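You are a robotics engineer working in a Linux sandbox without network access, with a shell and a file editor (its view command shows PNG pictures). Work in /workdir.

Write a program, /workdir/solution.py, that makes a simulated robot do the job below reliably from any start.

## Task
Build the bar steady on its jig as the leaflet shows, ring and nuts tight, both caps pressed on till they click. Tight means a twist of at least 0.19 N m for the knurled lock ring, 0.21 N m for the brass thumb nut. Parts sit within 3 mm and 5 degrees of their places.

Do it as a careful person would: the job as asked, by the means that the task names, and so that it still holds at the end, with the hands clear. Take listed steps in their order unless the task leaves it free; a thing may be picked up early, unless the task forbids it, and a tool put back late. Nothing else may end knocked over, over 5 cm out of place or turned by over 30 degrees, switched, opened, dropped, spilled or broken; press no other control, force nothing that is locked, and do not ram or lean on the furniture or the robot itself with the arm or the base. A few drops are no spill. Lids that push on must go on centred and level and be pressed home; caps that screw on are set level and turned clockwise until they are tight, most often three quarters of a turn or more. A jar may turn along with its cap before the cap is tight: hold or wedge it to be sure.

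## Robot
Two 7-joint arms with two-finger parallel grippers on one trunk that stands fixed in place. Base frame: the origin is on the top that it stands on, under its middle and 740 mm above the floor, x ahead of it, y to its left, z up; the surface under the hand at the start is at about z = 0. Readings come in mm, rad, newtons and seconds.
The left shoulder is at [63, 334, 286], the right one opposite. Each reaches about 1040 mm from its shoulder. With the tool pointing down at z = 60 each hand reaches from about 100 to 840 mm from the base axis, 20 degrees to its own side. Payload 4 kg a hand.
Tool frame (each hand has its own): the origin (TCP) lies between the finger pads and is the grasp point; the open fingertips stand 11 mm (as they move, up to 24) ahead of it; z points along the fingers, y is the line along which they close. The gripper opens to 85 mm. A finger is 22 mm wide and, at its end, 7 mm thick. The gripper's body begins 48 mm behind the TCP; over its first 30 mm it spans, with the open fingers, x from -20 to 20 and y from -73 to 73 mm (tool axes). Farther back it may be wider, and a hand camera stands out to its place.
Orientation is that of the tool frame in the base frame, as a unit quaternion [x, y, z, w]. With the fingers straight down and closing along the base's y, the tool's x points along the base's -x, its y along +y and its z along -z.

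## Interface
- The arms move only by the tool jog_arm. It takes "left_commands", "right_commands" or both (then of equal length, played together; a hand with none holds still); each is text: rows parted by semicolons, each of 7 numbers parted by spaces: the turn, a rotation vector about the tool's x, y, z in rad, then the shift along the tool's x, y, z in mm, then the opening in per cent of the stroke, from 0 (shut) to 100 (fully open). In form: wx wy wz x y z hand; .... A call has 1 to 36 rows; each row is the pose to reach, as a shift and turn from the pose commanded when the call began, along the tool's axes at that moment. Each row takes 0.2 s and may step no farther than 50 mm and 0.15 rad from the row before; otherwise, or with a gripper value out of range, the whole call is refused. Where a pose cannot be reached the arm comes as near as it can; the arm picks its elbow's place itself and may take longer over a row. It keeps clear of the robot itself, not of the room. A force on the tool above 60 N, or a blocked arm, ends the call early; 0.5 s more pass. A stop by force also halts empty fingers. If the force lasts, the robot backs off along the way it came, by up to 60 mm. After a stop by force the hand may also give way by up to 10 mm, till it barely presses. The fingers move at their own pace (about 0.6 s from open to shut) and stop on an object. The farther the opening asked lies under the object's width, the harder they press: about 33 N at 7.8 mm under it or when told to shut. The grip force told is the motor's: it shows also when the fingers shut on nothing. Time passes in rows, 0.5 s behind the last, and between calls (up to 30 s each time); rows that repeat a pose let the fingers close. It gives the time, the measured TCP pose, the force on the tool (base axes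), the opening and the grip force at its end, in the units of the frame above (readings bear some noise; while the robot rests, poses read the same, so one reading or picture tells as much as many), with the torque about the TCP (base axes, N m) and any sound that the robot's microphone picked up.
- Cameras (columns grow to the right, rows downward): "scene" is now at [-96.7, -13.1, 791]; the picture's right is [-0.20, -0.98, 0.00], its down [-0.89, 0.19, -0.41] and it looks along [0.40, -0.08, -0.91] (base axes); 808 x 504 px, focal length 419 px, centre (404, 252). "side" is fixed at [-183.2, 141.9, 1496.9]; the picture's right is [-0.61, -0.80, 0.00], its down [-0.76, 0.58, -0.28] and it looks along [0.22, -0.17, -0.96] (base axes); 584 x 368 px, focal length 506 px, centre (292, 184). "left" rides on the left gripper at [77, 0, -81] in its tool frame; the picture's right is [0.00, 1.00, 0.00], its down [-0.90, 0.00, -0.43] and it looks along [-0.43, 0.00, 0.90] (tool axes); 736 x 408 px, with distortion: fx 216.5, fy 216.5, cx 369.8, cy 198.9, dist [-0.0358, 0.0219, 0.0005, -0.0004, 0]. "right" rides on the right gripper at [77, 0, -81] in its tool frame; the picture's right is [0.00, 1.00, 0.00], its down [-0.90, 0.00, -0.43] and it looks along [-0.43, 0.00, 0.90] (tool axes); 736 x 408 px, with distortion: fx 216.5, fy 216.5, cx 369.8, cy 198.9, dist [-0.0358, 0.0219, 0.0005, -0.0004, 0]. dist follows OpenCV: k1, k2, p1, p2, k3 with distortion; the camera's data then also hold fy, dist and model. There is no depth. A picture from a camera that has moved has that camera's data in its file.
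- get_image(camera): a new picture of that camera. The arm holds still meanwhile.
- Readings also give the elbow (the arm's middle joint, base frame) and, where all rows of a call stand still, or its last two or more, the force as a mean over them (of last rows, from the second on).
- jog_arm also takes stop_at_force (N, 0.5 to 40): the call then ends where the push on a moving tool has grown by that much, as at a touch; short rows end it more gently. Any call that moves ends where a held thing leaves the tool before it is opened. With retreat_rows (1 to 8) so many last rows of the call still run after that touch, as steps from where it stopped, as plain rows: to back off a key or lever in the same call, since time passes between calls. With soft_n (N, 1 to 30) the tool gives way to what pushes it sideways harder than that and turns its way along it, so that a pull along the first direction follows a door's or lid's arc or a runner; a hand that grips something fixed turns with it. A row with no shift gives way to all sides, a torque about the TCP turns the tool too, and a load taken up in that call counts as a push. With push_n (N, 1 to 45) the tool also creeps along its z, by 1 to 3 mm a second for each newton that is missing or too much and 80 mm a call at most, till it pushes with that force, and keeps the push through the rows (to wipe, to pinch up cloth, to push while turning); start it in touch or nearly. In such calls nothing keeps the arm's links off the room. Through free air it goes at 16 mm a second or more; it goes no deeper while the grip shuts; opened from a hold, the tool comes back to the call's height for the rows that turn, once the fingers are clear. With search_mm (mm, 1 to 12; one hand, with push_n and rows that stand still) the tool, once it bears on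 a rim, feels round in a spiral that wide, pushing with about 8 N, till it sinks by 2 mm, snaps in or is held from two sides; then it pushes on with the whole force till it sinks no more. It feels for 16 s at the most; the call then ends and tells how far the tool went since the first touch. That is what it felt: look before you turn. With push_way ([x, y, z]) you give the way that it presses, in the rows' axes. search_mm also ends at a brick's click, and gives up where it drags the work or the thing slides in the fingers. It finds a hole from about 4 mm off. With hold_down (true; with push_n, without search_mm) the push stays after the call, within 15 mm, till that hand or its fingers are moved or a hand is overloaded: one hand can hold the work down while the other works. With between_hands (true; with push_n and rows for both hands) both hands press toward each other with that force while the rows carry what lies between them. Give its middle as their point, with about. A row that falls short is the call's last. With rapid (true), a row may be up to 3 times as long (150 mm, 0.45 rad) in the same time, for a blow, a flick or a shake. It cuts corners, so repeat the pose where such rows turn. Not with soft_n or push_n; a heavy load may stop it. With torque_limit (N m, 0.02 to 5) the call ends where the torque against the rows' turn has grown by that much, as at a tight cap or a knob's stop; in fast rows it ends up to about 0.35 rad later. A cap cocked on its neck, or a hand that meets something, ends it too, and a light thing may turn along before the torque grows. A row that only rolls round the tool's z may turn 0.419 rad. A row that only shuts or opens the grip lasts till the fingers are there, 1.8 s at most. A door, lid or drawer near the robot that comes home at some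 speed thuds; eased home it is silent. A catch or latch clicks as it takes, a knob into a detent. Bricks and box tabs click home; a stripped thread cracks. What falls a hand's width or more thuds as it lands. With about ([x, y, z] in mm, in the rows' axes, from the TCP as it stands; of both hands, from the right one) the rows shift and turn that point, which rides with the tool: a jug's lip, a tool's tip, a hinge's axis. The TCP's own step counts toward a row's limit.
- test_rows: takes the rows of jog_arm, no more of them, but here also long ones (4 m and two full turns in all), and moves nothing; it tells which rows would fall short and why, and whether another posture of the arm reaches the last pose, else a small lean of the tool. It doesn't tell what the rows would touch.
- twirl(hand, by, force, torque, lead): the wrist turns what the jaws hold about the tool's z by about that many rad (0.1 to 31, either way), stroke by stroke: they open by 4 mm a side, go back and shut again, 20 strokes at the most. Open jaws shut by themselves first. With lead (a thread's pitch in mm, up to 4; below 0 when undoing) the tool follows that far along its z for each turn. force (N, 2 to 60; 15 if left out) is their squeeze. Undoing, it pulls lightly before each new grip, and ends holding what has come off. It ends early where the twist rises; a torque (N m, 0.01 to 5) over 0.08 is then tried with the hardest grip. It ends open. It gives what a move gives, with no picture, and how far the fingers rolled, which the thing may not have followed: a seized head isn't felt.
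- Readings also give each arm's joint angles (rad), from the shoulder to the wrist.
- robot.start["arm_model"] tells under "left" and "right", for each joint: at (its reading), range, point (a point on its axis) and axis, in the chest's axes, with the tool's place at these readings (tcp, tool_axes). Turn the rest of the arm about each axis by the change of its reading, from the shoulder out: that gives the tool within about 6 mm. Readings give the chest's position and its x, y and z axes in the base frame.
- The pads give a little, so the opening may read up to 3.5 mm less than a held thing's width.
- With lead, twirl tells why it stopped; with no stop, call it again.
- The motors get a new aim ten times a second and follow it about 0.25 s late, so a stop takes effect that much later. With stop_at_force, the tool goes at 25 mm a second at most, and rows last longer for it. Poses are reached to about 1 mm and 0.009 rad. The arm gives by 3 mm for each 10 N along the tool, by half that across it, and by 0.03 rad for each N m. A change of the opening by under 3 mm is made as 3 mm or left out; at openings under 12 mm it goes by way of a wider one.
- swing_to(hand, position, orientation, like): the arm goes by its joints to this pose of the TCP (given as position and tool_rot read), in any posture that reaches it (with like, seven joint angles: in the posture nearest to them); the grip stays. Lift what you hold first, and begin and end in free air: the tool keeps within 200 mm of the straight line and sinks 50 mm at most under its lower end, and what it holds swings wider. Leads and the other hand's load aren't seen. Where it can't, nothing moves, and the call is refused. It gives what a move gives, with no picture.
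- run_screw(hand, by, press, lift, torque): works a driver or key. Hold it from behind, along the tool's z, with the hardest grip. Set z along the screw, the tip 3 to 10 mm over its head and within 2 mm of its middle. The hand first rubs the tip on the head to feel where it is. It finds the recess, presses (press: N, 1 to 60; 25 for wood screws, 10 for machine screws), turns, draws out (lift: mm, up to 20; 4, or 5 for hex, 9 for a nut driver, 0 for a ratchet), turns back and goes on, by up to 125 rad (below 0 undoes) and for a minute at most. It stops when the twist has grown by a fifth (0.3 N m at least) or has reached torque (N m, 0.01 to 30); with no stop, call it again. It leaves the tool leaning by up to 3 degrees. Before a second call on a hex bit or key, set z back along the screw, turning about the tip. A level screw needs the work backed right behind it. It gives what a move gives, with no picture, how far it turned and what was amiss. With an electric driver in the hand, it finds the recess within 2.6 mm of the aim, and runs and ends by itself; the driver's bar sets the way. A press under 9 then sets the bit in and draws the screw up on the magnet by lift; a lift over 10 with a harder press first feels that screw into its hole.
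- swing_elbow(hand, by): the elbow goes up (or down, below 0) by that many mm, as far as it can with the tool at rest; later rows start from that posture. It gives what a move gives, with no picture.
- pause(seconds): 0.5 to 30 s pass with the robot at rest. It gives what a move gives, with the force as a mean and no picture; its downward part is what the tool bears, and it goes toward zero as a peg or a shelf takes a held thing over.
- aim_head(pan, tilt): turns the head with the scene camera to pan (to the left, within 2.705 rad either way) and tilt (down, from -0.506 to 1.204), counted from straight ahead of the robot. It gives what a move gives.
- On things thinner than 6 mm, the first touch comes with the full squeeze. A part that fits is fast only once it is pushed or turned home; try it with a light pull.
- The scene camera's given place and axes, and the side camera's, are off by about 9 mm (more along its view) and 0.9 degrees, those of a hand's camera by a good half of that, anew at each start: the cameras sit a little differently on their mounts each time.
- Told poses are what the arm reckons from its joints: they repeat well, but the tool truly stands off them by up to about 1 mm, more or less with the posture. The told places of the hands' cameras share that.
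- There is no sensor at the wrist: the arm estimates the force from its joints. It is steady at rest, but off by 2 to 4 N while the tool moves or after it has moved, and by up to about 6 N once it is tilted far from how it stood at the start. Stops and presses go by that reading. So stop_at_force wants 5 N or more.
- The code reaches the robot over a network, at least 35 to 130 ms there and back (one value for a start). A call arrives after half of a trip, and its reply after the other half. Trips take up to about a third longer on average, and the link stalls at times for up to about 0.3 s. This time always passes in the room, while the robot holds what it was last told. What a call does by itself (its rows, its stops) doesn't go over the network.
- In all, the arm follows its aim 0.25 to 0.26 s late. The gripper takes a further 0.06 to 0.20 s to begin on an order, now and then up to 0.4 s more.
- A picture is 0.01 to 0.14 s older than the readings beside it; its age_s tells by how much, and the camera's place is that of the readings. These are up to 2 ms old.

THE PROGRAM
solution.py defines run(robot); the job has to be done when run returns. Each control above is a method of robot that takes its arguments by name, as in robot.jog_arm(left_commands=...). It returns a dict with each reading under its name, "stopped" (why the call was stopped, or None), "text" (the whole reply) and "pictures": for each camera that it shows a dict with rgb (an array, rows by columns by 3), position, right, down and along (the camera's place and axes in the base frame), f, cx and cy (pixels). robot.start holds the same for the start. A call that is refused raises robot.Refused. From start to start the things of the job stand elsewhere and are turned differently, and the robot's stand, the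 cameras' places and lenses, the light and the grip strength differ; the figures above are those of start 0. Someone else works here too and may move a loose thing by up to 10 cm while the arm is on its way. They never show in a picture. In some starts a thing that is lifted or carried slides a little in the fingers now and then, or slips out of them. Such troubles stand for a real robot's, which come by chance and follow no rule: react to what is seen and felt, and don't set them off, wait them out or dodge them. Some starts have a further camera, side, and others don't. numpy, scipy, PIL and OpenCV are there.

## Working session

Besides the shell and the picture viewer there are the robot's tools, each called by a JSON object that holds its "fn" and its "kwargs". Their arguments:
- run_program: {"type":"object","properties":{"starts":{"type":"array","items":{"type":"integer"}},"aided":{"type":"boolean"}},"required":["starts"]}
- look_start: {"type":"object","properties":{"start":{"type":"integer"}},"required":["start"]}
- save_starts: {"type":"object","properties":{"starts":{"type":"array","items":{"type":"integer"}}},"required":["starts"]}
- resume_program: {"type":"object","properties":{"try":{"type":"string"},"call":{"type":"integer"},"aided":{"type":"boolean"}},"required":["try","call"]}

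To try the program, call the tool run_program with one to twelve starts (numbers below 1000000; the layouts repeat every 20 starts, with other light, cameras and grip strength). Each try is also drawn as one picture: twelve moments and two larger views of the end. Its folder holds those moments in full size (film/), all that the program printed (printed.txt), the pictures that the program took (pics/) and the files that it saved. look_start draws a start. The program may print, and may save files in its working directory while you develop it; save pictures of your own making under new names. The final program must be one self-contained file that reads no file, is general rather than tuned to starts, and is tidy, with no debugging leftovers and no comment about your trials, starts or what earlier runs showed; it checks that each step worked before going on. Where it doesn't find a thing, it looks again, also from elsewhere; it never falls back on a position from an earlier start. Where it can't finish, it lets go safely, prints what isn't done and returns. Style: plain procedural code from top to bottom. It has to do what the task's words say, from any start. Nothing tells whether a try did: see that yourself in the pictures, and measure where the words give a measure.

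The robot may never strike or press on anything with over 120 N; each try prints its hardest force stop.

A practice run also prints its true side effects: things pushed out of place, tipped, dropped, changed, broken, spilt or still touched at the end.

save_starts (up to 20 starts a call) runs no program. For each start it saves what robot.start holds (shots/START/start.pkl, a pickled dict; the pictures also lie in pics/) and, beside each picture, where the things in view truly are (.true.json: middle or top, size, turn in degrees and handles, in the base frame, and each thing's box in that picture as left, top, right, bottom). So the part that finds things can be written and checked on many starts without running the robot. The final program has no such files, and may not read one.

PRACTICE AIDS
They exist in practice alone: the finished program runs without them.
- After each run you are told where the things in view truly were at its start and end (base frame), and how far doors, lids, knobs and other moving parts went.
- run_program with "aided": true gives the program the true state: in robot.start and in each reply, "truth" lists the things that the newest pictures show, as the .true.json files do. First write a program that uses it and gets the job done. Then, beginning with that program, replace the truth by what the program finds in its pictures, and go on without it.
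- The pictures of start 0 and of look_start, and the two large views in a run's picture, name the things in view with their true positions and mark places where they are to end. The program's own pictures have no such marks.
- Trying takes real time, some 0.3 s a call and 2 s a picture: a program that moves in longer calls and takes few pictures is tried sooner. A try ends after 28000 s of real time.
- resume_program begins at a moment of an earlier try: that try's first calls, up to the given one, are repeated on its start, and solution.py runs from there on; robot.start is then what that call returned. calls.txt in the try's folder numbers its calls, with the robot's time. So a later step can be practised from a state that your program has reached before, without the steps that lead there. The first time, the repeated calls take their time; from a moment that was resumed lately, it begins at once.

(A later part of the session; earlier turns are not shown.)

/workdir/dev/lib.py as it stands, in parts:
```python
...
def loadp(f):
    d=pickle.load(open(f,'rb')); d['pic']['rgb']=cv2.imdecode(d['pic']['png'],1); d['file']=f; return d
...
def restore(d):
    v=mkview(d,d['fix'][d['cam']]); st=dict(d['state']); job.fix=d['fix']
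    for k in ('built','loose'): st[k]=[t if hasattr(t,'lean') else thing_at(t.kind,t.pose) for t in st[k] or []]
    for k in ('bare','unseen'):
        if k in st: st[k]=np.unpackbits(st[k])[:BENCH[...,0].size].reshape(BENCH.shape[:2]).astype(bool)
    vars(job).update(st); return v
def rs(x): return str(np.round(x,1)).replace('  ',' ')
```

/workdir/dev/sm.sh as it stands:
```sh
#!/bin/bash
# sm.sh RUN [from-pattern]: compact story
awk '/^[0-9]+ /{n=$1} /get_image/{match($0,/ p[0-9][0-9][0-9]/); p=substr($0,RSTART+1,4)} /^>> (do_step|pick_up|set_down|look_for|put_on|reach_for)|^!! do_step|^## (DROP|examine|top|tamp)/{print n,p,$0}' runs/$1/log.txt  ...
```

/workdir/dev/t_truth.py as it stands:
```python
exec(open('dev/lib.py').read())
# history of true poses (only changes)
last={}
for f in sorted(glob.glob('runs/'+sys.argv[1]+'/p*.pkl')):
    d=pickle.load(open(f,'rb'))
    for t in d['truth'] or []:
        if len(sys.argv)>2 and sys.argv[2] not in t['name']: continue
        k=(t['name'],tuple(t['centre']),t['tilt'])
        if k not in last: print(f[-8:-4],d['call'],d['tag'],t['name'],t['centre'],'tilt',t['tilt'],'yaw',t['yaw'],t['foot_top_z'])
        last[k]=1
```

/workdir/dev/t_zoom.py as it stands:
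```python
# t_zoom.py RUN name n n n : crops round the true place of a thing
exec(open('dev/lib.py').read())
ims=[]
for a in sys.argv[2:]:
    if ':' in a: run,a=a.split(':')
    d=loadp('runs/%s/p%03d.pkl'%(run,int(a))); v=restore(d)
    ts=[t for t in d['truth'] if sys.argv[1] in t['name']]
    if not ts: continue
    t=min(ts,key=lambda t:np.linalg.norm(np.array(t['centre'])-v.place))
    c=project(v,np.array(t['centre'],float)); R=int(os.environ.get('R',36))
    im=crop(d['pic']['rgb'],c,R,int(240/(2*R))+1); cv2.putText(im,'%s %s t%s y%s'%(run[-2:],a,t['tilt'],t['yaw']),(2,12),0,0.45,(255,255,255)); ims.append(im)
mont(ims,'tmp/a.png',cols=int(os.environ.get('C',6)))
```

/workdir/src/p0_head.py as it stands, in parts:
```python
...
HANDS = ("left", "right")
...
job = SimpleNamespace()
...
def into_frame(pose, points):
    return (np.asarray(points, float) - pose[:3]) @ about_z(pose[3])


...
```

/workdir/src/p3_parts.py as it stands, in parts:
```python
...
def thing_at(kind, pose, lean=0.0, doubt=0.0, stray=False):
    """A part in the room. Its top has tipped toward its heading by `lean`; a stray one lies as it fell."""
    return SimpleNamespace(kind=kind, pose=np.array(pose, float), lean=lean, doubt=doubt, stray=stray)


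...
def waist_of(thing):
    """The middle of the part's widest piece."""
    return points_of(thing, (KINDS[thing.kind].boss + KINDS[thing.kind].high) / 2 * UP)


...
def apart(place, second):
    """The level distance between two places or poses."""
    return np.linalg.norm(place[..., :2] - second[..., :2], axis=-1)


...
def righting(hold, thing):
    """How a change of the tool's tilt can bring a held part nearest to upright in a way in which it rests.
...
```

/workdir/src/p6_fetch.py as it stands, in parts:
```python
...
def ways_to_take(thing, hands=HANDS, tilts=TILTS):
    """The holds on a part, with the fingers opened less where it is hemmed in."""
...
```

```bash
cd /workdir; for n in 20 22 24 26 28 30; do echo "=== $n"; dev/sm.sh 024_start$n | grep -v '>> do_step\|look_for\|>> put_on' | cut -c1-130; done
```

```text
=== 20
37 p018 >> pick_up sleeve right h42 t0 c0.1 s
51 p020 ## DROP sleeve at=[-2.6 4.04 77.04] far=4.2
51 p020 !! do_step: dropped
59 p024 ## examine sleeve near=[257.88 -70.92 19.51] pose=[290.22 -79.9 15.32 -148.14] lean=0.0 merit=0.25
67 p028 ## examine sleeve near=[219.3 -5.92 17.02] pose=[204.3 -47.63 27.99 68.08] lean=92.97 merit=0.56
67 p028 >> pick_up sleeve left h68 t-42 c7.9 s
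80 p028 >> set_down 
88 p028 >> pick_up sleeve right h420 t0 c0.0 s
112 p032 >> pick_up housing left h391 t0 c0.1 s
129 p034 ## DROP housing at=[4.94 18.56 117.54] far=18.94
129 p034 !! do_step: dropped
137 p038 ## examine housing near=[370.23 -113.98 20. ] pose=[394.61 -107.48 12. 27.2 ] lean=0.0 merit=0.87
137 p038 >> pick_up housing left h192 t0 c0.0 s
145 p038 >> set_down 
153 p038 >> pick_up housing left h150 t0 c0.1 s
174 p042 >> pick_up bearing right h77 t-15 c2.8 s
187 p043 >> set_down 
194 p043 >> pick_up bearing left h330 t0 c0.0 s
212 p045 ## DROP bearing at=[15.92 50.93 116.93] far=53.17
212 p045 !! do_step: dropped
220 p049 ## examine bearing near=[334.74 -22.17 20. ] pose=[337.15 -21.36 12. 133.23] lean=0.0 merit=0.77
220 p049 >> pick_up bearing right h403 t0 c2.2 s
232 p049 >> set_down 
238 p049 >> pick_up bearing right h420 t0 c0.0 s
260 p052 ## tamp bearing miss=-0.32
262 p053 >> pick_up spacer left h-49 t0 c0.0 s
280 p055 ## DROP spacer at=[-0.89 31.41 117.95] far=31.6
280 p055 !! do_step: dropped
291 p059 ## examine spacer near=[307.42 -45.39 20. ] pose=[305.72 -46.86 19.81 39.08] lean=19.94 merit=0.6
291 p059 >> pick_up spacer right h39 t-42 c9.0 s
304 p059 >> set_down 
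310 p059 >> pick_up spacer right h60 t0 c0.0 s
332 p062 ## tamp spacer miss=-0.52
334 p063 >> pick_up bearing right h75 t-30 c4.0 s
343 p064 >> set_down 
349 p064 >> pick_up bearing right h60 t0 c0.0 s
362 p066 ## DROP bearing at=[-69.17 161.99 106.74] far=175.73
362 p066 !! do_step: dropped
364 p067 >> pick_up bearing right h21 t0 c0.0 s
386 p070 ## tamp bearing miss=-0.52
388 p071 >> pick_up lock ring left h282 t0 c0.0 s
405 p073 ## DROP lock ring at=[-6.05 -0.68 116.53] far=4.95
405 p073 !! do_step: dropped
415 p077 ## examine lock ring near=[259.29 -129.42 19.84] pose=[271.14 -148.98 15.71 -171.37] lean=12.75 merit=0.15
422 p080 ## examine lock ring near=[347.03 10.95 14.71] pose=[293.34 -32.61 40.5 -87.29] lean=92.8 merit=0.14
429 p083 ## examine lock ring near=[192.12 -189.92 8. ] pose=[239.99 -183.74 30. -167.01] lean=180.0 merit=0.34
429 p083 >> pick_up lock ring right h13 t-30 c6.4 s
441 p083 >> set_down 
456 p086 ## examine lock ring near=[364.25 116. 27.52] pose=[356.08 128.92 18. -124.61] lean=180.0 merit=0.89
456 p086 >> pick_up lock ring left h100 t-30 c4.0 s
469 p086 >> set_down 
482 p089 ## examine lock ring near=[364.28 164. 27.52] pose=[363.63 125.03 0. 168.03] lean=0.0 merit=0.91
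482 p089 >> pick_up lock ring right h423 t0 c0.0 s
493 p089 ## top lock ring width=55.6
497 p089 >> set_down 
503 p089 >> pick_up lock ring left h330 t0 c0.0 s
517 p090 ## top lock ring width=55.6
=== 22
36 p018 >> pick_up sleeve left h-59 t0 c0.0 s
51 p020 ## DROP sleeve at=[-2.47 4.74 77.52] far=5.5
51 p020 !! do_step: dropped
59 p024 ## examine sleeve near=[253.09 -137.05 20. ] pose=[277.04 -101.68 27.97 -119.12] lean=92.67 merit=0.55
59 p024 >> pick_up sleeve right h61 t0 c2.4 s
71 p024 >> set_down 
83 p027 ## examine sleeve near=[339.17 163.02 15.99] pose=[342.88 198.7 15.99 -91.2 ] lean=92.98 merit=0.55
83 p027 >> pick_up sleeve right h89 t45 c6.4 s
92 p027 >> set_down 
100 p027 >> pick_up sleeve left h330 t0 c0.0 s
124 p031 >> pick_up housing right h3 t0 c0.2 s
142 p033 ## DROP housing at=[31. 62.38 116.72] far=69.32
142 p033 !! do_step: dropped
150 p037 ## examine housing near=[324.77 8.07 13.73] pose=[341.53 3.94 12. 26.4 ] lean=0.0 merit=0.88
150 p037 >> pick_up housing left h311 t0 c0.0 s
162 p037 >> set_down 
168 p037 >> pick_up housing left h690 t0 c0.0 s
188 p041 >> pick_up bearing left h313 t0 c0.0 s
202 p043 ## DROP bearing at=[4.95 11.55 116.52] far=12.55
202 p043 !! do_step: dropped
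210 p047 ## examine bearing near=[340.17 4.75 15.53] pose=[345.47 -3.44 12. 17.23] lean=0.0 merit=0.81
210 p047 >> pick_up bearing left h182 t0 c2.3 s
218 p047 >> set_down 
225 p047 >> pick_up bearing left h210 t0 c0.0 s
249 p050 ## tamp bearing miss=0.08
251 p051 >> pick_up spacer right h73 t0 c0.0 s
269 p053 ## DROP spacer at=[-19.52 36.53 117.32] far=41.25
269 p053 !! do_step: dropped
278 p057 ## examine spacer near=[280.16 -40.29 20. ] pose=[279.16 -44.71 17.87 111.04] lean=14.85 merit=0.67
278 p057 >> pick_up spacer right h111 t0 c2.3 s
287 p057 >> set_down 
288 p057 !! do_step: the right arm was stopped on its way: stopped (right hand): the held thing left the tool; the commanded pose 
291 p058 >> pick_up spacer right h17 t0 c0.0 s
313 p061 ## tamp spacer miss=-0.12
315 p062 >> pick_up bearing right h45 t15 c1.5 s
324 p063 >> set_down 
330 p063 >> pick_up bearing right h409 t0 c0.0 s
343 p065 ## DROP bearing at=[-7.93 58.48 117.02] far=58.84
343 p065 !! do_step: dropped
351 p069 ## examine bearing near=[301.44 -12.65 20. ] pose=[304.4 -12.19 12. 153.07] lean=0.0 merit=0.8
351 p069 >> pick_up bearing left h273 t0 c2.3 s
364 p069 >> set_down 
365 p069 !! do_step: the left arm was stopped on its way: stopped (left hand): the held thing left the tool; the commanded pose is
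368 p070 >> pick_up bearing left h336 t0 c0.0 s
390 p073 ## tamp bearing miss=0.08
392 p074 >> pick_up lock ring left h337 t0 c3.8 s
405 p076 ## DROP lock ring at=[-5.87 1.34 117.31] far=5.54
405 p076 !! do_step: dropped
414 p080 ## examine lock ring near=[288.21 -99.58 20. ] pose=[244.15 -74.79 18.65 101.59] lean=23.33 merit=0.28
425 p083 ## examine lock ring near=[253.63 -90.28 18.49] pose=[239.5 -68.15 34.65 -95.53] lean=180.0 merit=0.35
425 p083 >> pick_up lock ring left h174 t-30 c5.7 s
433 p083 >> set_down 
445 p086 ## examine lock ring near=[411.05 187.38 27.84] pose=[403. 176.33 27. 88.15] lean=84.83 merit=0.38
445 p086 >> pick_up lock ring left h88 t-30 c4.3 s
453 p086 >> set_down 
460 p086 >> pick_up lock ring left h105 t0 c0.1 s
468 p087 ## top lock ring width=46.2
468 p087 !! do_step: the lock ring lies upside down
469 p087 >> pick_up lock ring right h419 t45 c4.5 s
482 p087 >> set_down 
498 p090 ## examine lock ring near=[411.52 91.38 27.84] pose=[390.46 128.29 0. 125.26] lean=0.0 merit=0.91
498 p090 >> pick_up lock ring right h140 t0 c0.0 s
505 p090 ## top lock ring width=56.1
509 p090 >> set_down 
515 p090 >> pick_up lock ring left h315 t0 c0.0 s
527 p091 ## top lock ring width=56.1
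=== 24
35 p018 >> pick_up sleeve right h80 t0 c0.0 s
50 p020 ## DROP sleeve at=[-1.16 5.62 77.53] far=4.95
50 p020 !! do_step: dropped
62 p024 ## examine sleeve near=[236.4 -228.94 20. ] pose=[278.31 -213.2 29.51 -158.66] lean=94.25 merit=0.55
62 p024 >> pick_up sleeve left h-159 t0 c2.2 s
70 p024 >> set_down 
82 p027 ## examine sleeve near=[362.92 39.32 15.98] pose=[380.87 69.05 15.99 -120.24] lean=92.91 merit=0.55
82 p027 >> pick_up sleeve left h60 t45 c6.7 s
90 p027 >> set_down 
98 p027 >> pick_up sleeve right h45 t0 c0.0 s
122 p031 >> pick_up housing right h24 t0 c0.1 s
135 p033 ## DROP housing at=[6.74 46.28 116.23] far=46.33
135 p033 !! do_step: dropped
145 p037 ## examine housing near=[287.18 -139.66 20. ] pose=[313.21 -136.25 16.25 -4.18] lean=0.0 merit=0.83
145 p037 >> pick_up housing right h176 t0 c0.1 s
153 p037 >> set_down 
160 p037 >> pick_up housing left h240 t0 c0.3 s
186 p041 >> pick_up bearing right h297 t-15 c3.2 s
200 p042 >> set_down 
206 p042 >> pick_up bearing right h299 t0 c0.0 s
219 p044 ## DROP bearing at=[-0.75 1.76 115.93] far=1.3
219 p044 !! do_step: dropped
228 p048 ## examine bearing near=[278.96 -68.08 20. ] pose=[280.23 -70.12 12. -110.94] lean=0.0 merit=0.81
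228 p048 >> pick_up bearing left h234 t0 c2.5 s
240 p048 >> set_down 
246 p048 >> pick_up bearing right h420 t0 c0.0 s
273 p051 ## tamp bearing miss=-0.12
275 p052 >> pick_up spacer right h347 t0 c3.1 s
286 p054 !! do_step: the right arm was stopped on its way: stopped (right hand): the held thing left the tool; the commanded pose 
289 p055 >> pick_up spacer right h21 t0 c0.0 s
305 p058 !! do_step: the spacer slipped out of the fingers
320 p062 ## examine spacer near=[87.08 -274.41 8. ] pose=[93.26 -290.53 22.91 -128.66] lean=89.92 merit=0.16
333 p066 ## examine spacer near=[327.37 -354.36 8. ] pose=[338.78 -370.72 20.62 -77.92] lean=64.15 merit=0.05
339 p069 ## examine spacer near=[369.61 -414.06 8. ] pose=[353.69 -425.93 21.72 -77.85] lean=71.45 merit=-0.07
353 p073 ## examine spacer near=[284.97 -157.03 20. ] pose=[262.89 -163.1 49.36 78.35] lean=85.52 merit=0.05
360 p076 ## examine spacer near=[246.77 -31.34 8. ] pose=[200.8 -41.32 22.91 91.88] lean=89.56 merit=-0.55
372 p080 ## examine spacer near=[64.33 -37.55 8. ] pose=[51.61 -20.75 22.91 146.63] lean=88.36 merit=0.37
372 p080 !! do_step: neither hand can take the spacer where it lies
384 p084 ## examine spacer near=[246.37 -31.45 8. ] pose=[214.28 -39.91 22.91 91.92] lean=88.96 merit=-0.62
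394 p087 ## examine spacer near=[326.18 -356.84 8. ] pose=[335.34 -366.13 22.12 -94.72] lean=74.86 merit=0.03
406 p090 ## examine spacer near=[61.45 -280.33 8. ] pose=[84.39 -305.81 20.99 4.02] lean=66.34 merit=0.23
420 p094 ## examine spacer near=[141.42 -216.39 8. ] pose=[89.61 -197.94 93.78 -170.17] lean=47.03 merit=0.23
435 p099 ## examine spacer near=[293.2 -362.81 8. ] pose=[306. -392.39 20.58 118.94] lean=63.9 merit=-0.84
435 p099 ## examine spacer near=[-70.21 -15.01 8. ] pose=0 lean=0 merit=0
443 p103 ## examine spacer near=[391.58 -471.77 8. ] pose=[369.67 -478.65 21.43 -74.67] lean=69.26 merit=-0.46
449 p106 ## examine spacer near=[382.22 -424. 8. ] pose=[350.36 -437.86 32.59 89.72] lean=77.11 merit=0.13
455 p109 ## examine spacer near=[371.82 -370.39 8. ] pose=[324.94 -383.78 34.03 82.92] lean=77.98 merit=-0.12
463 p113 ## examine spacer near=[280.32 -278.29 8. ] pose=[263.87 -310.33 103.14 -101.92] lean=30.68 merit=0.2
475 p116 ## examine spacer near=[102.83 -302.22 8. ] pose=[86.4 -308.46 21.35 -1.07] lean=68.7 merit=0.17
484 p119 ## examine spacer near=[280.17 -197.84 20. ] pose=[253.65 -157.42 32.14 17.47] lean=61.5 merit=-0.08
493 p123 ## examine spacer near=[258.03 -153.48 20. ] pose=[251.3 -164.23 37.81 84. ] lean=82.97 merit=-0.21
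511 p127 ## examine spacer near=[48.58 -17.71 8. ] pose=[49.52 -20.04 86.45 83.24] lean=71.36 merit=0.49
511 p127 !! do_step: neither hand can take the spacer where it lies
524 p131 ## examine spacer near=[245.15 -31.07 8. ] pose=[206.82 -37.09 22.91 88.69] lean=88.82 merit=-0.51
534 p134 ## examine spacer near=[320.94 -359.05 8. ] pose=[331.92 -366.75 22.25 -93.31] lean=76.19 merit=0.02
546 p137 ## examine spacer near=[60.36 -280.62 8. ] pose=[83.06 -305.96 20.47 1.26] lean=63.32 merit=0.22
560 p141 ## examine spacer near=[141.4 -220.14 8. ] pose=[90.69 -201.2 94.15 -167.41] lean=50.11 merit=0.19
576 p146 ## examine spacer near=[54.26 2.9 8. ] pose=[-15.96 20.63 68.41 105.71] lean=79.45 merit=0.45
576 p146 !! do_step: neither hand can take the spacer where it lies
576 p146 >> pick_up bearing right h158 t15 c3.9 s
585 p147 >> set_down 
591 p147 >> pick_up bearing left h313 t0 c0.0 s
609 p149 ## DROP bearing at=[15.98 46.14 117.13] far=48.11
609 p149 !! do_step: dropped
617 p153 ## examine bearing near=[285.47 -83.18 20. ] pose=[287.73 -81.95 12. -135.88] lean=0.0 merit=0.82
617 p153 >> pick_up bearing right h44 t0 c2.2 s
629 p153 >> set_down 
635 p153 >> pick_up bearing left h-30 t0 c0.0 s
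662 p156 ## tamp bearing miss=-0.12
664 p157 >> pick_up lock ring left h234 t15 c1.7 s
673 p158 >> set_down 
680 p158 >> pick_up lock ring right h416 t0 c0.0 s
698 p160 ## DROP lock ring at=[1.71 4.78 115.93] far=5.67
698 p160 !! do_step: dropped
706 p164 ## examine lock ring near=[296.93 -254.97 20. ] pose=[317.06 -210.72 83.37 -107.86] lean=98.95 merit=0.08
716 p167 ## examine lock ring near=[148.14 -242.61 14.46] pose=[102.82 -242.87 88.75 -164.27] lean=49.32 merit=0.21
736 p172 ## examine lock ring near=[265.15 -100.94 17.92] pose=[260.57 -74.24 34.89 -143.23] lean=180.0 merit=0.42
736 p172 >> pick_up lock ring right h52 t-30 c5.4 s
748 p172 >> set_down 
761 p175 ## examine lock ring near=[339.2 87.46 27.83] pose=[323.46 108.73 18. -166.45] lean=180.0 merit=0.87
761 p175 >> pick_up lock ring left h89 t-30 c4.0 s
774 p175 >> set_down 
787 p178 ## examine lock ring near=[339.48 135.46 27.83] pose=[339.88 90.46 0. -176.39] lean=0.0 merit=0.92
787 p178 >> pick_up lock ring left h-176 t0 c0.0 s
794 p178 ## top lock ring width=55.7
798 p178 >> set_down 
804 p178 >> pick_up lock ring right h420 t0 c0.0 s
817 p179 ## top lock ring width=55.7
=== 26
37 p018 >> pick_up sleeve left h-36 t0 c0.0 s
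51 p020 ## DROP sleeve at=[15.37 23.65 78.27] far=27.89
51 p020 !! do_step: dropped
59 p024 ## examine sleeve near=[248.4 -117.43 19.24] pose=[236.45 -108.1 27.99 -13.47] lean=93.0 merit=0.56
59 p024 >> pick_up sleeve right h-13 t-42 c8.8 s
71 p024 >> set_down 
79 p024 >> pick_up sleeve left h315 t0 c0.0 s
91 p028 ## examine sleeve near=[316.23 114.67 35.22] pose=[295.72 150.31 16.7 -60.04] lean=93.59 merit=0.55
91 p028 !! do_step: the sleeve is not where it was seen
91 p028 >> pick_up sleeve right h120 t45 c5.8 s
103 p028 >> set_down 
111 p028 >> pick_up sleeve left h-30 t0 c0.0 s
134 p032 >> pick_up housing left h373 t0 c0.1 s
148 p034 ## DROP housing at=[60.4 139.97 107.28] far=152.46
148 p034 !! do_step: dropped
156 p038 ## examine housing near=[382.6 62.84 8.78] pose=[400.91 60.52 5.18 -10.93] lean=0.0 merit=0.91
156 p038 >> pick_up housing right h49 t0 c0.0 s
168 p038 >> set_down 
174 p038 >> pick_up housing right h105 t0 c0.0 s
195 p042 >> pick_up bearing right h90 t0 c0.0 s
208 p044 ## DROP bearing at=[-63.08 68.34 107.08] far=92.86
208 p044 !! do_step: dropped
216 p048 ## examine bearing near=[233.63 -23.37 20. ] pose=[235.61 -22.33 12. -173.56] lean=0.0 merit=0.8
216 p048 >> pick_up bearing right h171 t0 c2.2 s
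224 p048 >> set_down 
230 p048 >> pick_up bearing left h315 t0 c0.0 s
257 p051 ## tamp bearing miss=0.28
259 p052 >> pick_up spacer right h74 t15 c1.5 s
274 p054 !! do_step: the fingers did not close on the middle of the spacer
274 p054 >> pick_up spacer left h359 t0 c0.0 s
289 p056 !! do_step: the left arm was stopped on its way: stopped (left hand): the held thing left the tool; the commanded pose is
292 p057 >> pick_up spacer left h-3 t0 c0.0 s
313 p060 ## tamp spacer miss=0.38
315 p061 >> pick_up bearing left h280 t0 c3.9 s
317 p062 !! do_step: there is no room to take the bearing from this side
317 p062 >> pick_up bearing right h7 t-15 c3.8 s
330 p063 >> set_down 
336 p063 >> pick_up bearing left h332 t0 c0.0 s
353 p065 ## DROP bearing at=[38.54 136.38 106.47] far=141.55
353 p065 !! do_step: dropped
355 p066 >> pick_up bearing right h67 t0 c0.0 s
382 p069 ## tamp bearing miss=-0.22
384 p070 >> pick_up lock ring right h347 t0 c0.0 s
397 p072 ## DROP lock ring at=[29.36 -97.92 106.78] far=101.24
397 p072 !! do_step: dropped
405 p076 ## examine lock ring near=[340.71 -246.05 8.53] pose=[362.87 -256.42 6.43 58.41] lean=22.52 merit=0.79
405 p076 >> pick_up lock ring left h238 t0 c3.4 s
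417 p076 >> set_down 
424 p076 >> pick_up lock ring right h60 t0 c0.0 s
437 p077 ## top lock ring width=55.9
=== 28
35 p018 >> pick_up sleeve left h370 t-15 c3.5 s
46 p019 >> set_down 
52 p019 >> pick_up sleeve left h421 t0 c0.0 s
65 p021 ## DROP sleeve at=[39.21 165.34 67.41] far=169.54
65 p021 !! do_step: dropped
73 p025 ## examine sleeve near=[398.17 49.54 8. ] pose=[370.8 46.54 15.88 -1.8 ] lean=91.19 merit=0.56
73 p025 >> pick_up sleeve right h-2 t0 c0.2 s
86 p025 >> set_down 
98 p028 ## examine sleeve near=[390.77 158.58 15.89] pose=[356.13 160.73 15.96 0.06] lean=92.48 merit=0.56
98 p028 >> pick_up sleeve right h180 t0 c0.0 s
106 p028 >> set_down 
118 p031 ## examine sleeve near=[390.77 158.58 15.89] pose=[356.2 156.11 15.96 0.33] lean=92.41 merit=0.56
118 p031 >> pick_up sleeve right h180 t0 c0.0 s
126 p031 >> set_down 
138 p034 ## examine sleeve near=[390.77 158.58 15.89] pose=[356.48 155.21 15.99 1.21] lean=92.94 merit=0.56
138 p034 >> pick_up sleeve right h181 t0 c0.0 s
146 p034 >> set_down 
158 p037 ## examine sleeve near=[390.77 158.58 15.89] pose=[356.65 159.3 15.97 -0.3 ] lean=92.55 merit=0.56
158 p037 >> pick_up sleeve right h180 t0 c0.0 s
166 p037 >> set_down 
178 p040 ## examine sleeve near=[390.77 158.58 15.89] pose=[356.26 158.3 15.98 0.54] lean=92.83 merit=0.56
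178 p040 >> pick_up sleeve right h181 t0 c0.0 s
186 p040 >> set_down 
198 p043 ## examine sleeve near=[390.77 158.58 15.89] pose=[357.03 158.23 15.96 0.32] lean=92.46 merit=0.56
198 p043 !! do_step: no hand gets a hold on the sleeve that suits its place
198 p043 >> pick_up sleeve right h180 t0 c0.0 s
206 p043 >> set_down 
218 p046 ## examine sleeve near=[390.77 158.58 15.89] pose=[356.35 161.91 15.96 -0.63] lean=92.48 merit=0.56
218 p046 >> pick_up sleeve right h179 t0 c0.0 s
226 p046 >> set_down 
238 p049 ## examine sleeve near=[390.77 158.58 15.89] pose=[356.54 158.19 15.99 0.4 ] lean=93.0 merit=0.56
238 p049 >> pick_up sleeve right h180 t0 c0.0 s
246 p049 >> set_down 
258 p052 ## examine sleeve near=[390.77 158.58 15.89] pose=[355.9 157.67 15.91 0.69] lean=91.62 merit=0.56
258 p052 >> pick_up sleeve left h1 t-30 c4.0 s
271 p052 >> set_down 
277 p052 >> pick_up sleeve right h420 t0 c0.0 s
308 p059 >> pick_up housing right h388 t0 c1.8 s
322 p061 ## DROP housing at=[-0.63 0.35 116.71] far=0.75
322 p061 !! do_step: dropped
331 p065 ## examine housing near=[256.94 -135.75 18.17] pose=[297.88 -143.38 20.49 -8.34] lean=0.0 merit=0.74
331 p065 >> pick_up housing left h292 t0 c0.0 s
344 p065 >> set_down 
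351 p065 >> pick_up housing left h690 t0 c0.0 s
372 p069 >> pick_up bearing left h292 t0 c0.1 s
386 p071 ## DROP bearing at=[19.63 40.03 116.81] far=44.29
386 p071 !! do_step: dropped
394 p075 ## examine bearing near=[340.24 -139.91 20. ] pose=[344.1 -140.6 16.01 77.14] lean=0.0 merit=0.79
394 p075 >> pick_up bearing right h407 t0 c1.5 s
406 p075 >> set_down 
413 p075 >> pick_up bearing left h315 t0 c0.0 s
438 p078 ## tamp bearing miss=-0.42
440 p079 >> pick_up spacer right h44 t0 c0.1 s
458 p081 ## DROP spacer at=[-5.73 11.8 116.72] far=12.27
458 p081 !! do_step: dropped
468 p085 ## examine spacer near=[281.48 -147.28 20. ] pose=[285.58 -152.91 20.37 -112.37] lean=0.0 merit=0.61
468 p085 >> pick_up spacer left h-67 t0 c0.6 s
480 p085 >> set_down 
486 p085 >> pick_up spacer right h405 t0 c0.0 s
514 p088 ## tamp spacer miss=-0.02
516 p089 >> pick_up bearing right h50 t0 c0.0 s
529 p091 ## DROP bearing at=[-11.14 93.02 106.5 ] far=93.07
529 p091 !! do_step: dropped
531 p092 >> pick_up bearing left h271 t0 c0.6 s
556 p095 ## tamp bearing miss=-0.52
569 p100 >> pick_up lock ring right h298 t0 c0.6 s
582 p102 ## DROP lock ring at=[-5.33 -15.62 116.61] far=15.92
582 p102 !! do_step: dropped
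595 p106 ## examine lock ring near=[286.86 -215.65 19.85] pose=[303.03 -259.65 17.65 -75.04] lean=19.66 merit=0.33
595 p106 >> pick_up lock ring left h-75 t0 c3.4 s
604 p106 !! do_step: the fingers did not close on the middle of the lock ring
613 p110 ## examine lock ring near=[292. -211.64 19.89] pose=[305.5 -260.01 20.98 -90.85] lean=14.29 merit=0.39
613 p110 >> pick_up lock ring right h89 t0 c3.3 s
625 p110 !! do_step: the lock ring slipped out of the fingers
636 p114 ## examine lock ring near=[289.63 -211.85 20. ] pose=[307.84 -264.26 16.77 -56.8 ] lean=16.5 merit=0.37
636 p114 >> pick_up lock ring right h123 t0 c3.1 s
645 p114 >> set_down 
652 p114 >> pick_up lock ring right h135 t0 c0.0 s
660 p115 ## top lock ring width=55.6
=== 30
38 p018 >> pick_up sleeve right h76 t0 c0.0 s
53 p020 ## DROP sleeve at=[-10.68 36.45 77.34] far=38.6
53 p020 !! do_step: dropped
61 p024 ## examine sleeve near=[335.01 83.85 8. ] pose=[351.32 40.93 15.89 107.58] lean=91.34 merit=0.56
61 p024 >> pick_up sleeve right h108 t-30 c4.3 s
69 p024 >> set_down 
75 p024 >> pick_up sleeve left h330 t0 c0.0 s
98 p028 >> pick_up housing left h392 t0 c0.2 s
112 p030 ## DROP housing at=[17.05 59.29 116.73] far=62.72
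112 p030 !! do_step: dropped
120 p034 ## examine housing near=[247.06 34.45 10.99] pose=[272.28 26.56 10.32 -56.62] lean=0.0 merit=0.93
120 p034 >> pick_up housing right h63 t0 c0.0 s
132 p034 >> set_down 
138 p034 >> pick_up housing right h-15 t0 c0.3 s
160 p038 >> pick_up bearing right h75 t0 c0.0 s
173 p040 ## DROP bearing at=[-1.15 1.54 116.54] far=1.64
173 p040 !! do_step: dropped
182 p044 ## examine bearing near=[256.91 -37.88 20. ] pose=[269.67 -42.4 20.9 161.5 ] lean=0.0 merit=0.83
182 p044 >> pick_up bearing left h312 t0 c0.6 s
194 p044 >> set_down 
201 p044 >> pick_up bearing left h330 t0 c0.0 s
223 p047 ## tamp bearing miss=-0.02
225 p048 >> pick_up spacer right h76 t0 c0.1 s
242 p050 ## DROP spacer at=[-5.59 8.74 115.83] far=9.66
242 p050 !! do_step: dropped
251 p054 ## examine spacer near=[236.52 -70.19 20. ] pose=[240.12 -77.93 12. -155.43] lean=0.0 merit=0.78
251 p054 >> pick_up spacer right h175 t0 c2.5 s
259 p054 >> set_down 
265 p054 >> pick_up spacer right h540 t0 c0.0 s
275 p056 !! do_step: the spacer slipped out of the fingers
279 p057 >> pick_up spacer right h17 t0 c0.0 s
301 p060 ## tamp spacer miss=0.58
303 p061 >> pick_up bearing right h45 t15 c1.5 s
312 p062 >> set_down 
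318 p062 >> pick_up bearing right h414 t0 c0.0 s
331 p064 ## DROP bearing at=[-2.16 6.96 116.44] far=7.19
331 p064 !! do_step: dropped
340 p068 ## examine bearing near=[271.07 14.99 13.45] pose=[280.7 7.75 12. -165.85] lean=0.0 merit=0.83
340 p068 >> pick_up bearing left h-61 t0 c2.3 s
353 p068 !! do_step: the bearing slipped out of the fingers
363 p072 ## examine bearing near=[274.49 11.69 14.15] pose=[280.77 10.17 12. 166.48] lean=0.0 merit=0.81
363 p072 >> pick_up bearing right h421 t0 c2.3 s
376 p072 >> set_down 
382 p072 >> pick_up bearing right h420 t0 c0.0 s
393 p074 !! do_step: the right arm was stopped on its way: stopped (right hand): the held thing left the tool; the commanded pose 
396 p075 >> pick_up bearing left h316 t0 c0.0 s
412 p077 !! do_step: the left arm was stopped on its way: stopped (left hand): the held thing left the tool; the commanded pose is
415 p078 >> pick_up bearing right h79 t0 c0.1 s
441 p081 ## tamp bearing miss=0.58
443 p082 >> pick_up lock ring left h324 t0 c0.1 s
460 p084 ## DROP lock ring at=[-49.75 -75.21 106.54] far=90.24
460 p084 !! do_step: dropped
469 p088 ## examine lock ring near=[271.56 -134. 18.8 ] pose=[265.43 -178.72 44.58 75.02] lean=113.96 merit=0.13
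477 p092 ## examine lock ring near=[282.34 -222.66 11.36] pose=[240.88 -202.94 44.76 -17.45] lean=116.16 merit=0.16
487 p095 ## examine lock ring near=[303.15 -84.4 19.95] pose=[297.06 -62.33 38.89 73.24] lean=84.1 merit=0.2
501 p099 ## examine lock ring near=[295.01 -148.16 16.9 ] pose=[268.98 -192.68 45. 157.1 ] lean=123.27 merit=0.11
511 p102 ## examine lock ring near=[206.36 -416.78 8. ] pose=[173.4 -406.96 86.84 -160.13] lean=44.7 merit=0.36
511 p102 >> pick_up lock ring right h20 t-30 c4.0 s
521 p102 !! do_step: the fingers did not close on the middle of the lock ring
533 p106 ## examine lock ring near=[80.75 -253.99 8. ] pose=[28.52 -278.55 88.63 -142.23] lean=57.69 merit=0.35
533 p106 !! do_step: neither hand can take the lock ring where it lies
547 p110 ## examine lock ring near=[288.5 -138.7 17.67] pose=[247.51 -171.76 44.18 -65.65] lean=110.29 merit=0.13
555 p113 ## examine lock ring near=[350.38 -223.18 10.57] pose=[388.7 -194.4 82.7 82.61] lean=48.07 merit=-0.02
566 p116 ## examine lock ring near=[206.04 -416.73 8. ] pose=[159.53 -409.77 93.4 -118.61] lean=58.07 merit=0.1
581 p120 ## examine lock ring near=[267.57 -90.37 20. ] pose=[318.33 -81.72 38.98 67.68] lean=84.7 merit=0.19
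588 p123 ## examine lock ring near=[195.8 -92.71 12.5 ] pose=[222.75 -56.23 112.5 98.65] lean=33.15 merit=0.01
602 p127 ## examine lock ring near=[308.52 -113.31 19.55] pose=[307.9 -59.14 41.92 127.03] lean=33.41 merit=0.23
609 p130 ## examine lock ring near=[252.88 -220.16 13.63] pose=[254.6 -201.16 39.22 -95.72] lean=157.49 merit=0.04
617 p133 ## examine lock ring near=[223.11 13.99 10.4 ] pose=[286.63 -55.86 36.45 45.72] lean=72.0 merit=0.08
628 p137 ## examine lock ring near=[306.32 -357.22 8. ] pose=[344.55 -378.52 23.91 -90.81] lean=69.92 merit=-0.14
630 p138 ## examine lock ring near=[-34.48 -35.56 8. ] pose=0 lean=0 merit=0
639 p140 ## examine lock ring near=[625.49 185.4 8. ] pose=[636.51 172.21 32.29 89.3 ] lean=111.21 merit=0.39
639 p140 !! do_step: neither hand can take the lock ring where it lies
653 p144 ## examine lock ring near=[297.74 -149.23 17.1 ] pose=[268.6 -191.76 44.96 156.53] lean=120.23 merit=0.11
655 p145 ## examine lock ring near=[16.48 -42.68 8. ] pose=[2.38 -42.41 44.3 -125.48] lean=130.3 merit=0.32
655 p145 !! do_step: neither hand can take the lock ring where it lies
```

```bash
cd /workdir; R=75 python3 dev/t_zoom.py knurled 024_start30:85 86 87 88 89 93 024_start20:74 75 76 77 81 82 024_start22:77 78 79 80 81 82 024_start28:103 104 105 106 024_start24:170 171; python3 dev/t_truth.py 024_start30 knurled | tail -3;  python3 dev/t_truth.py 024_start20 knurled | sed -n 2,4p; python3 dev/t_truth.py 024_start22 knurled | sed -n 2,4p;  python3 dev/t_truth.py 024_start24 knurled | sed -n 2,7p; python3 dev/t_truth.py 024_start28 knurled | sed -n 2,6p
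```

```text
p000 0 start knurled lock ring [189.0, -288.0, 9.0] tilt 0 yaw 125.0 [0.0, 18.0]
p084 456 pick_up  lock ring knurled lock ring [188.0, -288.0, 9.0] tilt 0 yaw 124.0 [0.0, 18.0]
p085 462 look_round lock ring  knurled lock ring [244.0, -205.0, 21.0] tilt 0 yaw 154.0 [12.0, 30.0]
p074 407 look_round lock ring  knurled lock ring [239.0, -185.0, 21.0] tilt 180 yaw -96.0 [12.0, 30.0]
p084 452 examine lock ring   knurled lock ring [356.0, 128.0, 9.0] tilt 180 yaw 10.0 [0.0, 18.0]
p087 478 examine lock ring   knurled lock ring [364.0, 124.0, 9.0] tilt 0 yaw -1.0 [0.0, 18.0]
p077 407 look_round lock ring  knurled lock ring [239.0, -73.0, 23.0] tilt 5 yaw 132.0 [11.0, 35.0]
p084 441 examine lock ring   knurled lock ring [404.0, 185.0, 28.0] tilt 90 yaw 0.0 [-9.0, 65.0]
p087 462 come_close  lock ring knurled lock ring [411.0, 211.0, 9.0] tilt 180 yaw -67.0 [0.0, 18.0]
p159 687 come_close  lock ring knurled lock ring [339.0, 64.0, 9.0] tilt 0 yaw -121.0 [0.0, 18.0]
p161 700 look_round lock ring  knurled lock ring [260.0, -73.0, 26.0] tilt 169 yaw 129.0 [11.0, 41.0]
p173 757 examine lock ring   knurled lock ring [324.0, 109.0, 9.0] tilt 180 yaw -159.0 [0.0, 18.0]
p176 783 examine lock ring   knurled lock ring [340.0, 91.0, 9.0] tilt 0 yaw 158.0 [0.0, 18.0]
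p179 811 come_close  lock ring knurled lock ring [340.0, 88.0, 9.0] tilt 0 yaw -176.0 [0.0, 18.0]
p181 826 measure right knurled lock ring [262.0, -156.0, 108.0] tilt 0 yaw -176.0 [98.0, 117.0]
p103 584 look_round lock ring  knurled lock ring [306.0, -262.0, 29.0] tilt 24 yaw -127.0 [7.0, 52.0]
p107 606 look_round lock ring  knurled lock ring [305.0, -262.0, 30.0] tilt 25 yaw -127.0 [7.0, 53.0]
p111 629 look_round lock ring  knurled lock ring [309.0, -267.0, 27.0] tilt 17 yaw -109.0 [9.0, 45.0]
p115 654 come_close  lock ring knurled lock ring [365.0, 15.0, 9.0] tilt 0 yaw -52.0 [0.0, 18.0]
p116 664 pick_up  lock ring knurled lock ring [366.0, 15.0, 9.0] tilt 0 yaw -52.0 [0.0, 18.0]
```

View /workdir/tmp/a.png

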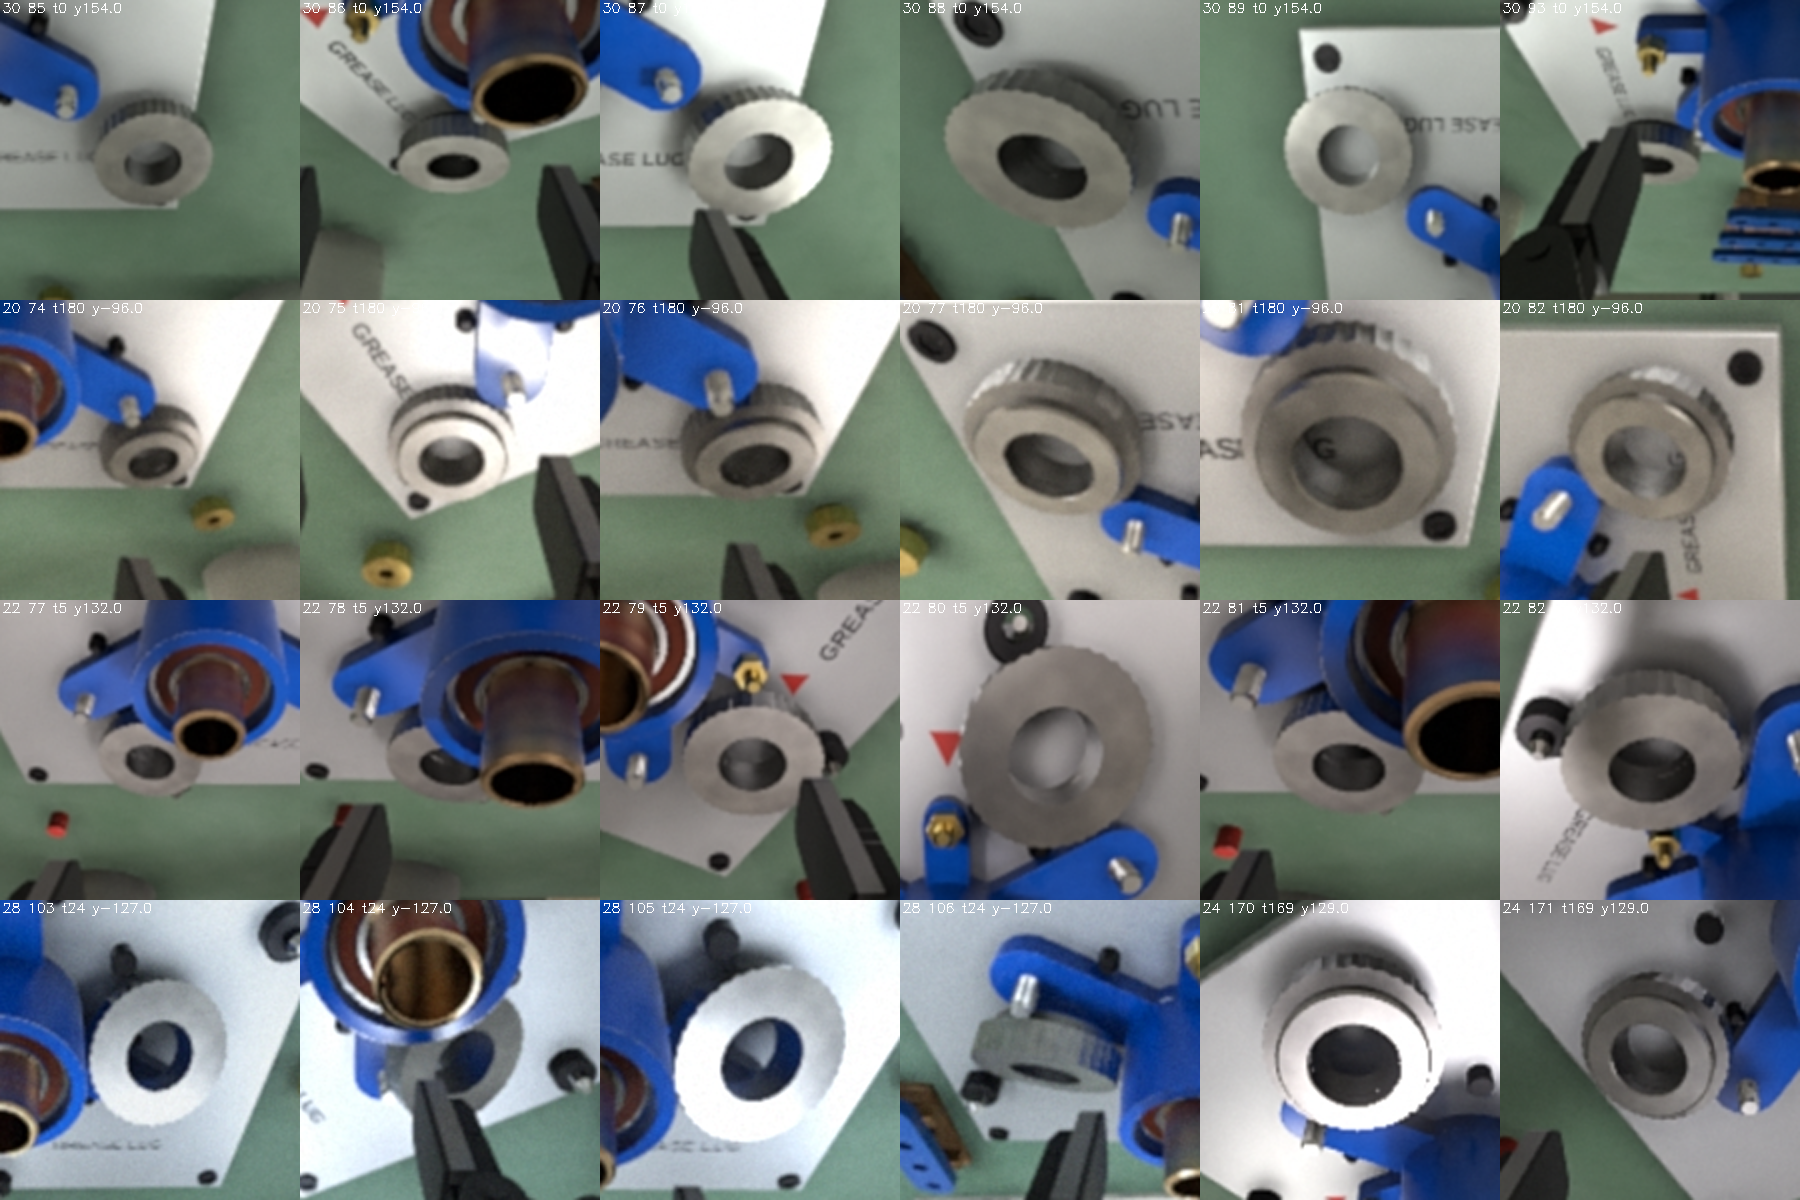

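```bash
cd /workdir; cat > dev/t_opt.py <<'E'
# t_opt.py RUN PIC kind x y z heading lean : the holds on a stray
exec(open('dev/lib.py').read())
d=loadp('runs/%s/p%03d.pkl'%(sys.argv[1],int(sys.argv[2]))); v=restore(d)
job.failed=[]
th=thing_at(sys.argv[3],[float(x) for x in sys.argv[4:8]],float(sys.argv[8]),stray=True)
job.loose=[t for t in job.loose if not (t.kind==th.kind and apart(t.pose,th.pose)<25)]
print('jig',job.jig,'in jig',into_frame(job.jig,waist_of(th)),'near',[(t.kind,rs(into_frame(job.jig,t.pose[:3]))) for t in job.loose if apart(t.pose,th.pose)<90])
print('bases',[rs(job.arms[h].points[0]) for h in HANDS],'leaflet',job.leaflet)
for h in sorted(ways_to_take(th),key=lambda h:h.cost)[:14]: print(h.hand,'h%.0f t%.0f c%.1f roll %.1f'%(h.heading,h.tilt,h.cost,h.roll),righting(h,th))
E
python3 dev/t_opt.py 024_start28 28 sleeve 356.13 160.73 15.96 0.06 92.48; python3 dev/t_opt.py 024_start29 102 "yellow cap" 369.56 96.72 14.02 90.55 92.28; python3 dev/t_opt.py 024_start21 84 "red cap" 196.2 -91.49 28.07 -136.89 141.97; for n in 25 27 29 31; do echo == $n; dev/sm.sh 024_start$n | grep -B6 -A1 'neither\|no hand gets to' | cut -c1-140 | head -40; done
```

```text
jig [ 312.57 -204.96    0.09   -0.35] in jig [ 76.31 366.19  14.36] near [('bearing', '[-42.6 374.6 -0.1]')]
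bases ['[ 59.9 330.1 157.6]', '[ 59.9 -329.9 157.6]'] leaflet [192.8  -10.     0.     3.72]
right h180 t0 c0.0 roll 2.2 (np.float64(-2.480000000000004), 90, np.float64(-180.0))
left h0 t0 c0.1 roll -0.5 (np.float64(2.480000000000004), 90, np.float64(0.0))
right h0 t0 c0.6 roll -1.0 (np.float64(2.480000000000004), 90, np.float64(0.0))
left h180 t0 c1.4 roll 2.7 (np.float64(-2.480000000000004), 90, np.float64(-180.0))
right h180 t15 c1.6 roll 2.4 (np.float64(12.519999999999996), 90, np.float64(-180.0))
right h0 t15 c2.2 roll -1.4 (np.float64(17.480000000000004), 90, np.float64(0.0))
left h0 t-15 c2.6 roll -0.3 (np.float64(-12.519999999999996), 90, np.float64(0.0))
right h180 t-15 c2.6 roll 1.8 (np.float64(-17.480000000000004), 90, np.float64(-180.0))
right h0 t-15 c3.1 roll -0.8 (np.float64(-12.519999999999996), 90, np.float64(0.0))
left h180 t15 c3.6 roll 2.9 (np.float64(12.519999999999996), 90, np.float64(-180.0))
right h0 t30 c3.8 roll -2.0 (np.float64(32.480000000000004), 90, np.float64(0.0))
left h0 t-30 c4.0 roll -0.2 (np.float64(-27.519999999999996), 90, np.float64(0.0))
right h180 t-30 c4.2 roll 1.2 (np.float64(-32.480000000000004), 90, np.float64(-180.0))
left h180 t30 c5.3 roll 2.9 (np.float64(27.519999999999996), 90, np.float64(-180.0))
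jig [ 312.65 -204.42    0.25    0.01] in jig [ 56.83 315.12  13.21] near []
bases ['[ 59.9 330. 157.4]', '[ 59.9 -330.  157.4]'] leaflet [180.33  23.59   0.    -9.48]
left h271 t0 c0.2 roll 0.9 (np.float64(-2.280000000000001), 90, np.float64(-180.0))
right h91 t0 c0.3 roll 0.6 (np.float64(2.280000000000001), 90, np.float64(0.0))
left h91 t0 c0.4 roll -2.2 (np.float64(2.280000000000001), 90, np.float64(0.0))
right h271 t0 c1.3 roll -2.5 (np.float64(-2.280000000000001), 90, np.float64(-180.0))
right h91 t15 c1.7 roll 1.1 (np.float64(17.28), 90, np.float64(0.0))
left h271 t15 c1.9 roll 2.0 (np.float64(12.719999999999999), 90, np.float64(-180.0))
left h271 t-15 c2.6 roll 0.6 (np.float64(-17.28), 90, np.float64(-180.0))
left h91 t15 c2.6 roll -2.6 (np.float64(17.28), 90, np.float64(0.0))
left h91 t-15 c2.7 roll -1.1 (np.float64(-12.719999999999999), 90, np.float64(0.0))
right h91 t-15 c2.8 roll 0.5 (np.float64(-12.719999999999999), 90, np.float64(0.0))
right h91 t30 c3.0 roll 2.3 (np.float64(32.28), 90, np.float64(0.0))
right h271 t-15 c3.3 roll -2.1 (np.float64(-17.28), 90, np.float64(-180.0))
right h271 t15 c3.4 roll -2.7 (np.float64(12.719999999999999), 90, np.float64(-180.0))
left h91 t-30 c4.1 roll -0.3 (np.float64(-27.72), 90, np.float64(0.0))
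jig [ 261.65 -104.96    0.2    -0.14] in jig [-68.85  10.14  21.96] near []
bases ['[ 59.9 330. 157.4]', '[ 59.9 -330.  157.4]'] leaflet [167.48  -3.15   0.     1.8 ]
== 25
80 p026 >> pick_up link right h341 t0 c1.6 s
96 p028 ## DROP link at=[66.99 25.29 71.26] far=15.02
96 p028 !! do_step: dropped
96 p028 >> do_step link 
106 p032 ## examine link near=[351.43 -175.45 20. ] pose=[356.34 -209.91 21.85 92.2 ] lean=4.05 merit=0.76
106 p032 >> pick_up link right h341 t0 c1.6 s
116 p034 !! do_step: no hand gets to the place of the link
116 p034 >> set_down 
== 27
173 p041 >> pick_up link right h-15 t0 c1.7 s
189 p043 ## DROP link at=[-72.61 34.65 71.87] far=13.97
189 p043 !! do_step: dropped
189 p043 >> do_step link 
198 p047 ## examine link near=[225.16 -88.11 20. ] pose=[227.37 -87.16 17.03 -95.46] lean=0.0 merit=0.87
198 p047 >> pick_up link right h-15 t0 c0.5 s
209 p049 !! do_step: no hand gets to the place of the link
209 p049 >> set_down 
--
455 p080 >> do_step yellow cap 
455 p080 >> pick_up yellow cap right h282 t0 c0.0 s
469 p082 ## DROP yellow cap at=[1.44 -11.84 128.06] far=11.84
469 p082 !! do_step: dropped
469 p082 >> do_step yellow cap 
477 p086 ## examine yellow cap near=[200.14 -367.66 8. ] pose=[211.08 -366.86 8.84 113.54] lean=65.93 merit=0.7
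477 p086 !! do_step: neither hand can take the yellow cap where it lies
477 p086 >> do_step yellow cap 
477 p086 >> look_for yellow cap 
481 p087 >> pick_up yellow cap left h348 t0 c0.8 s
491 p091 ## examine yellow cap near=[207.05 -357.28 14. ] pose=[210.45 -347.75 9.92 -102.39] lean=71.06 merit=0.78
491 p091 !! do_step: the yellow cap is not where it was seen
491 p091 >> do_step yellow cap 
491 p091 !! do_step: neither hand can take the yellow cap where it lies
491 p091 >> do_step yellow cap 
== 29
459 p083 ## top nut width=28.1
463 p083 >> set_down 
469 p083 >> pick_up nut left h330 t0 c0.0 s
482 p084 ## top nut width=28.1
487 p085 >> put_on nut left h-0 t0 c2.1 s165
496 p086 >> do_step red cap 
496 p086 !! do_step: neither hand can take the red cap where it lies
496 p086 >> do_step red cap 
496 p086 >> look_for red cap 
505 p089 !! do_step: neither hand can take the red cap where it lies
505 p089 >> do_step red cap 
505 p089 >> look_for red cap 
511 p092 !! do_step: neither hand can take the red cap where it lies
511 p092 >> do_step yellow cap 
== 31
```

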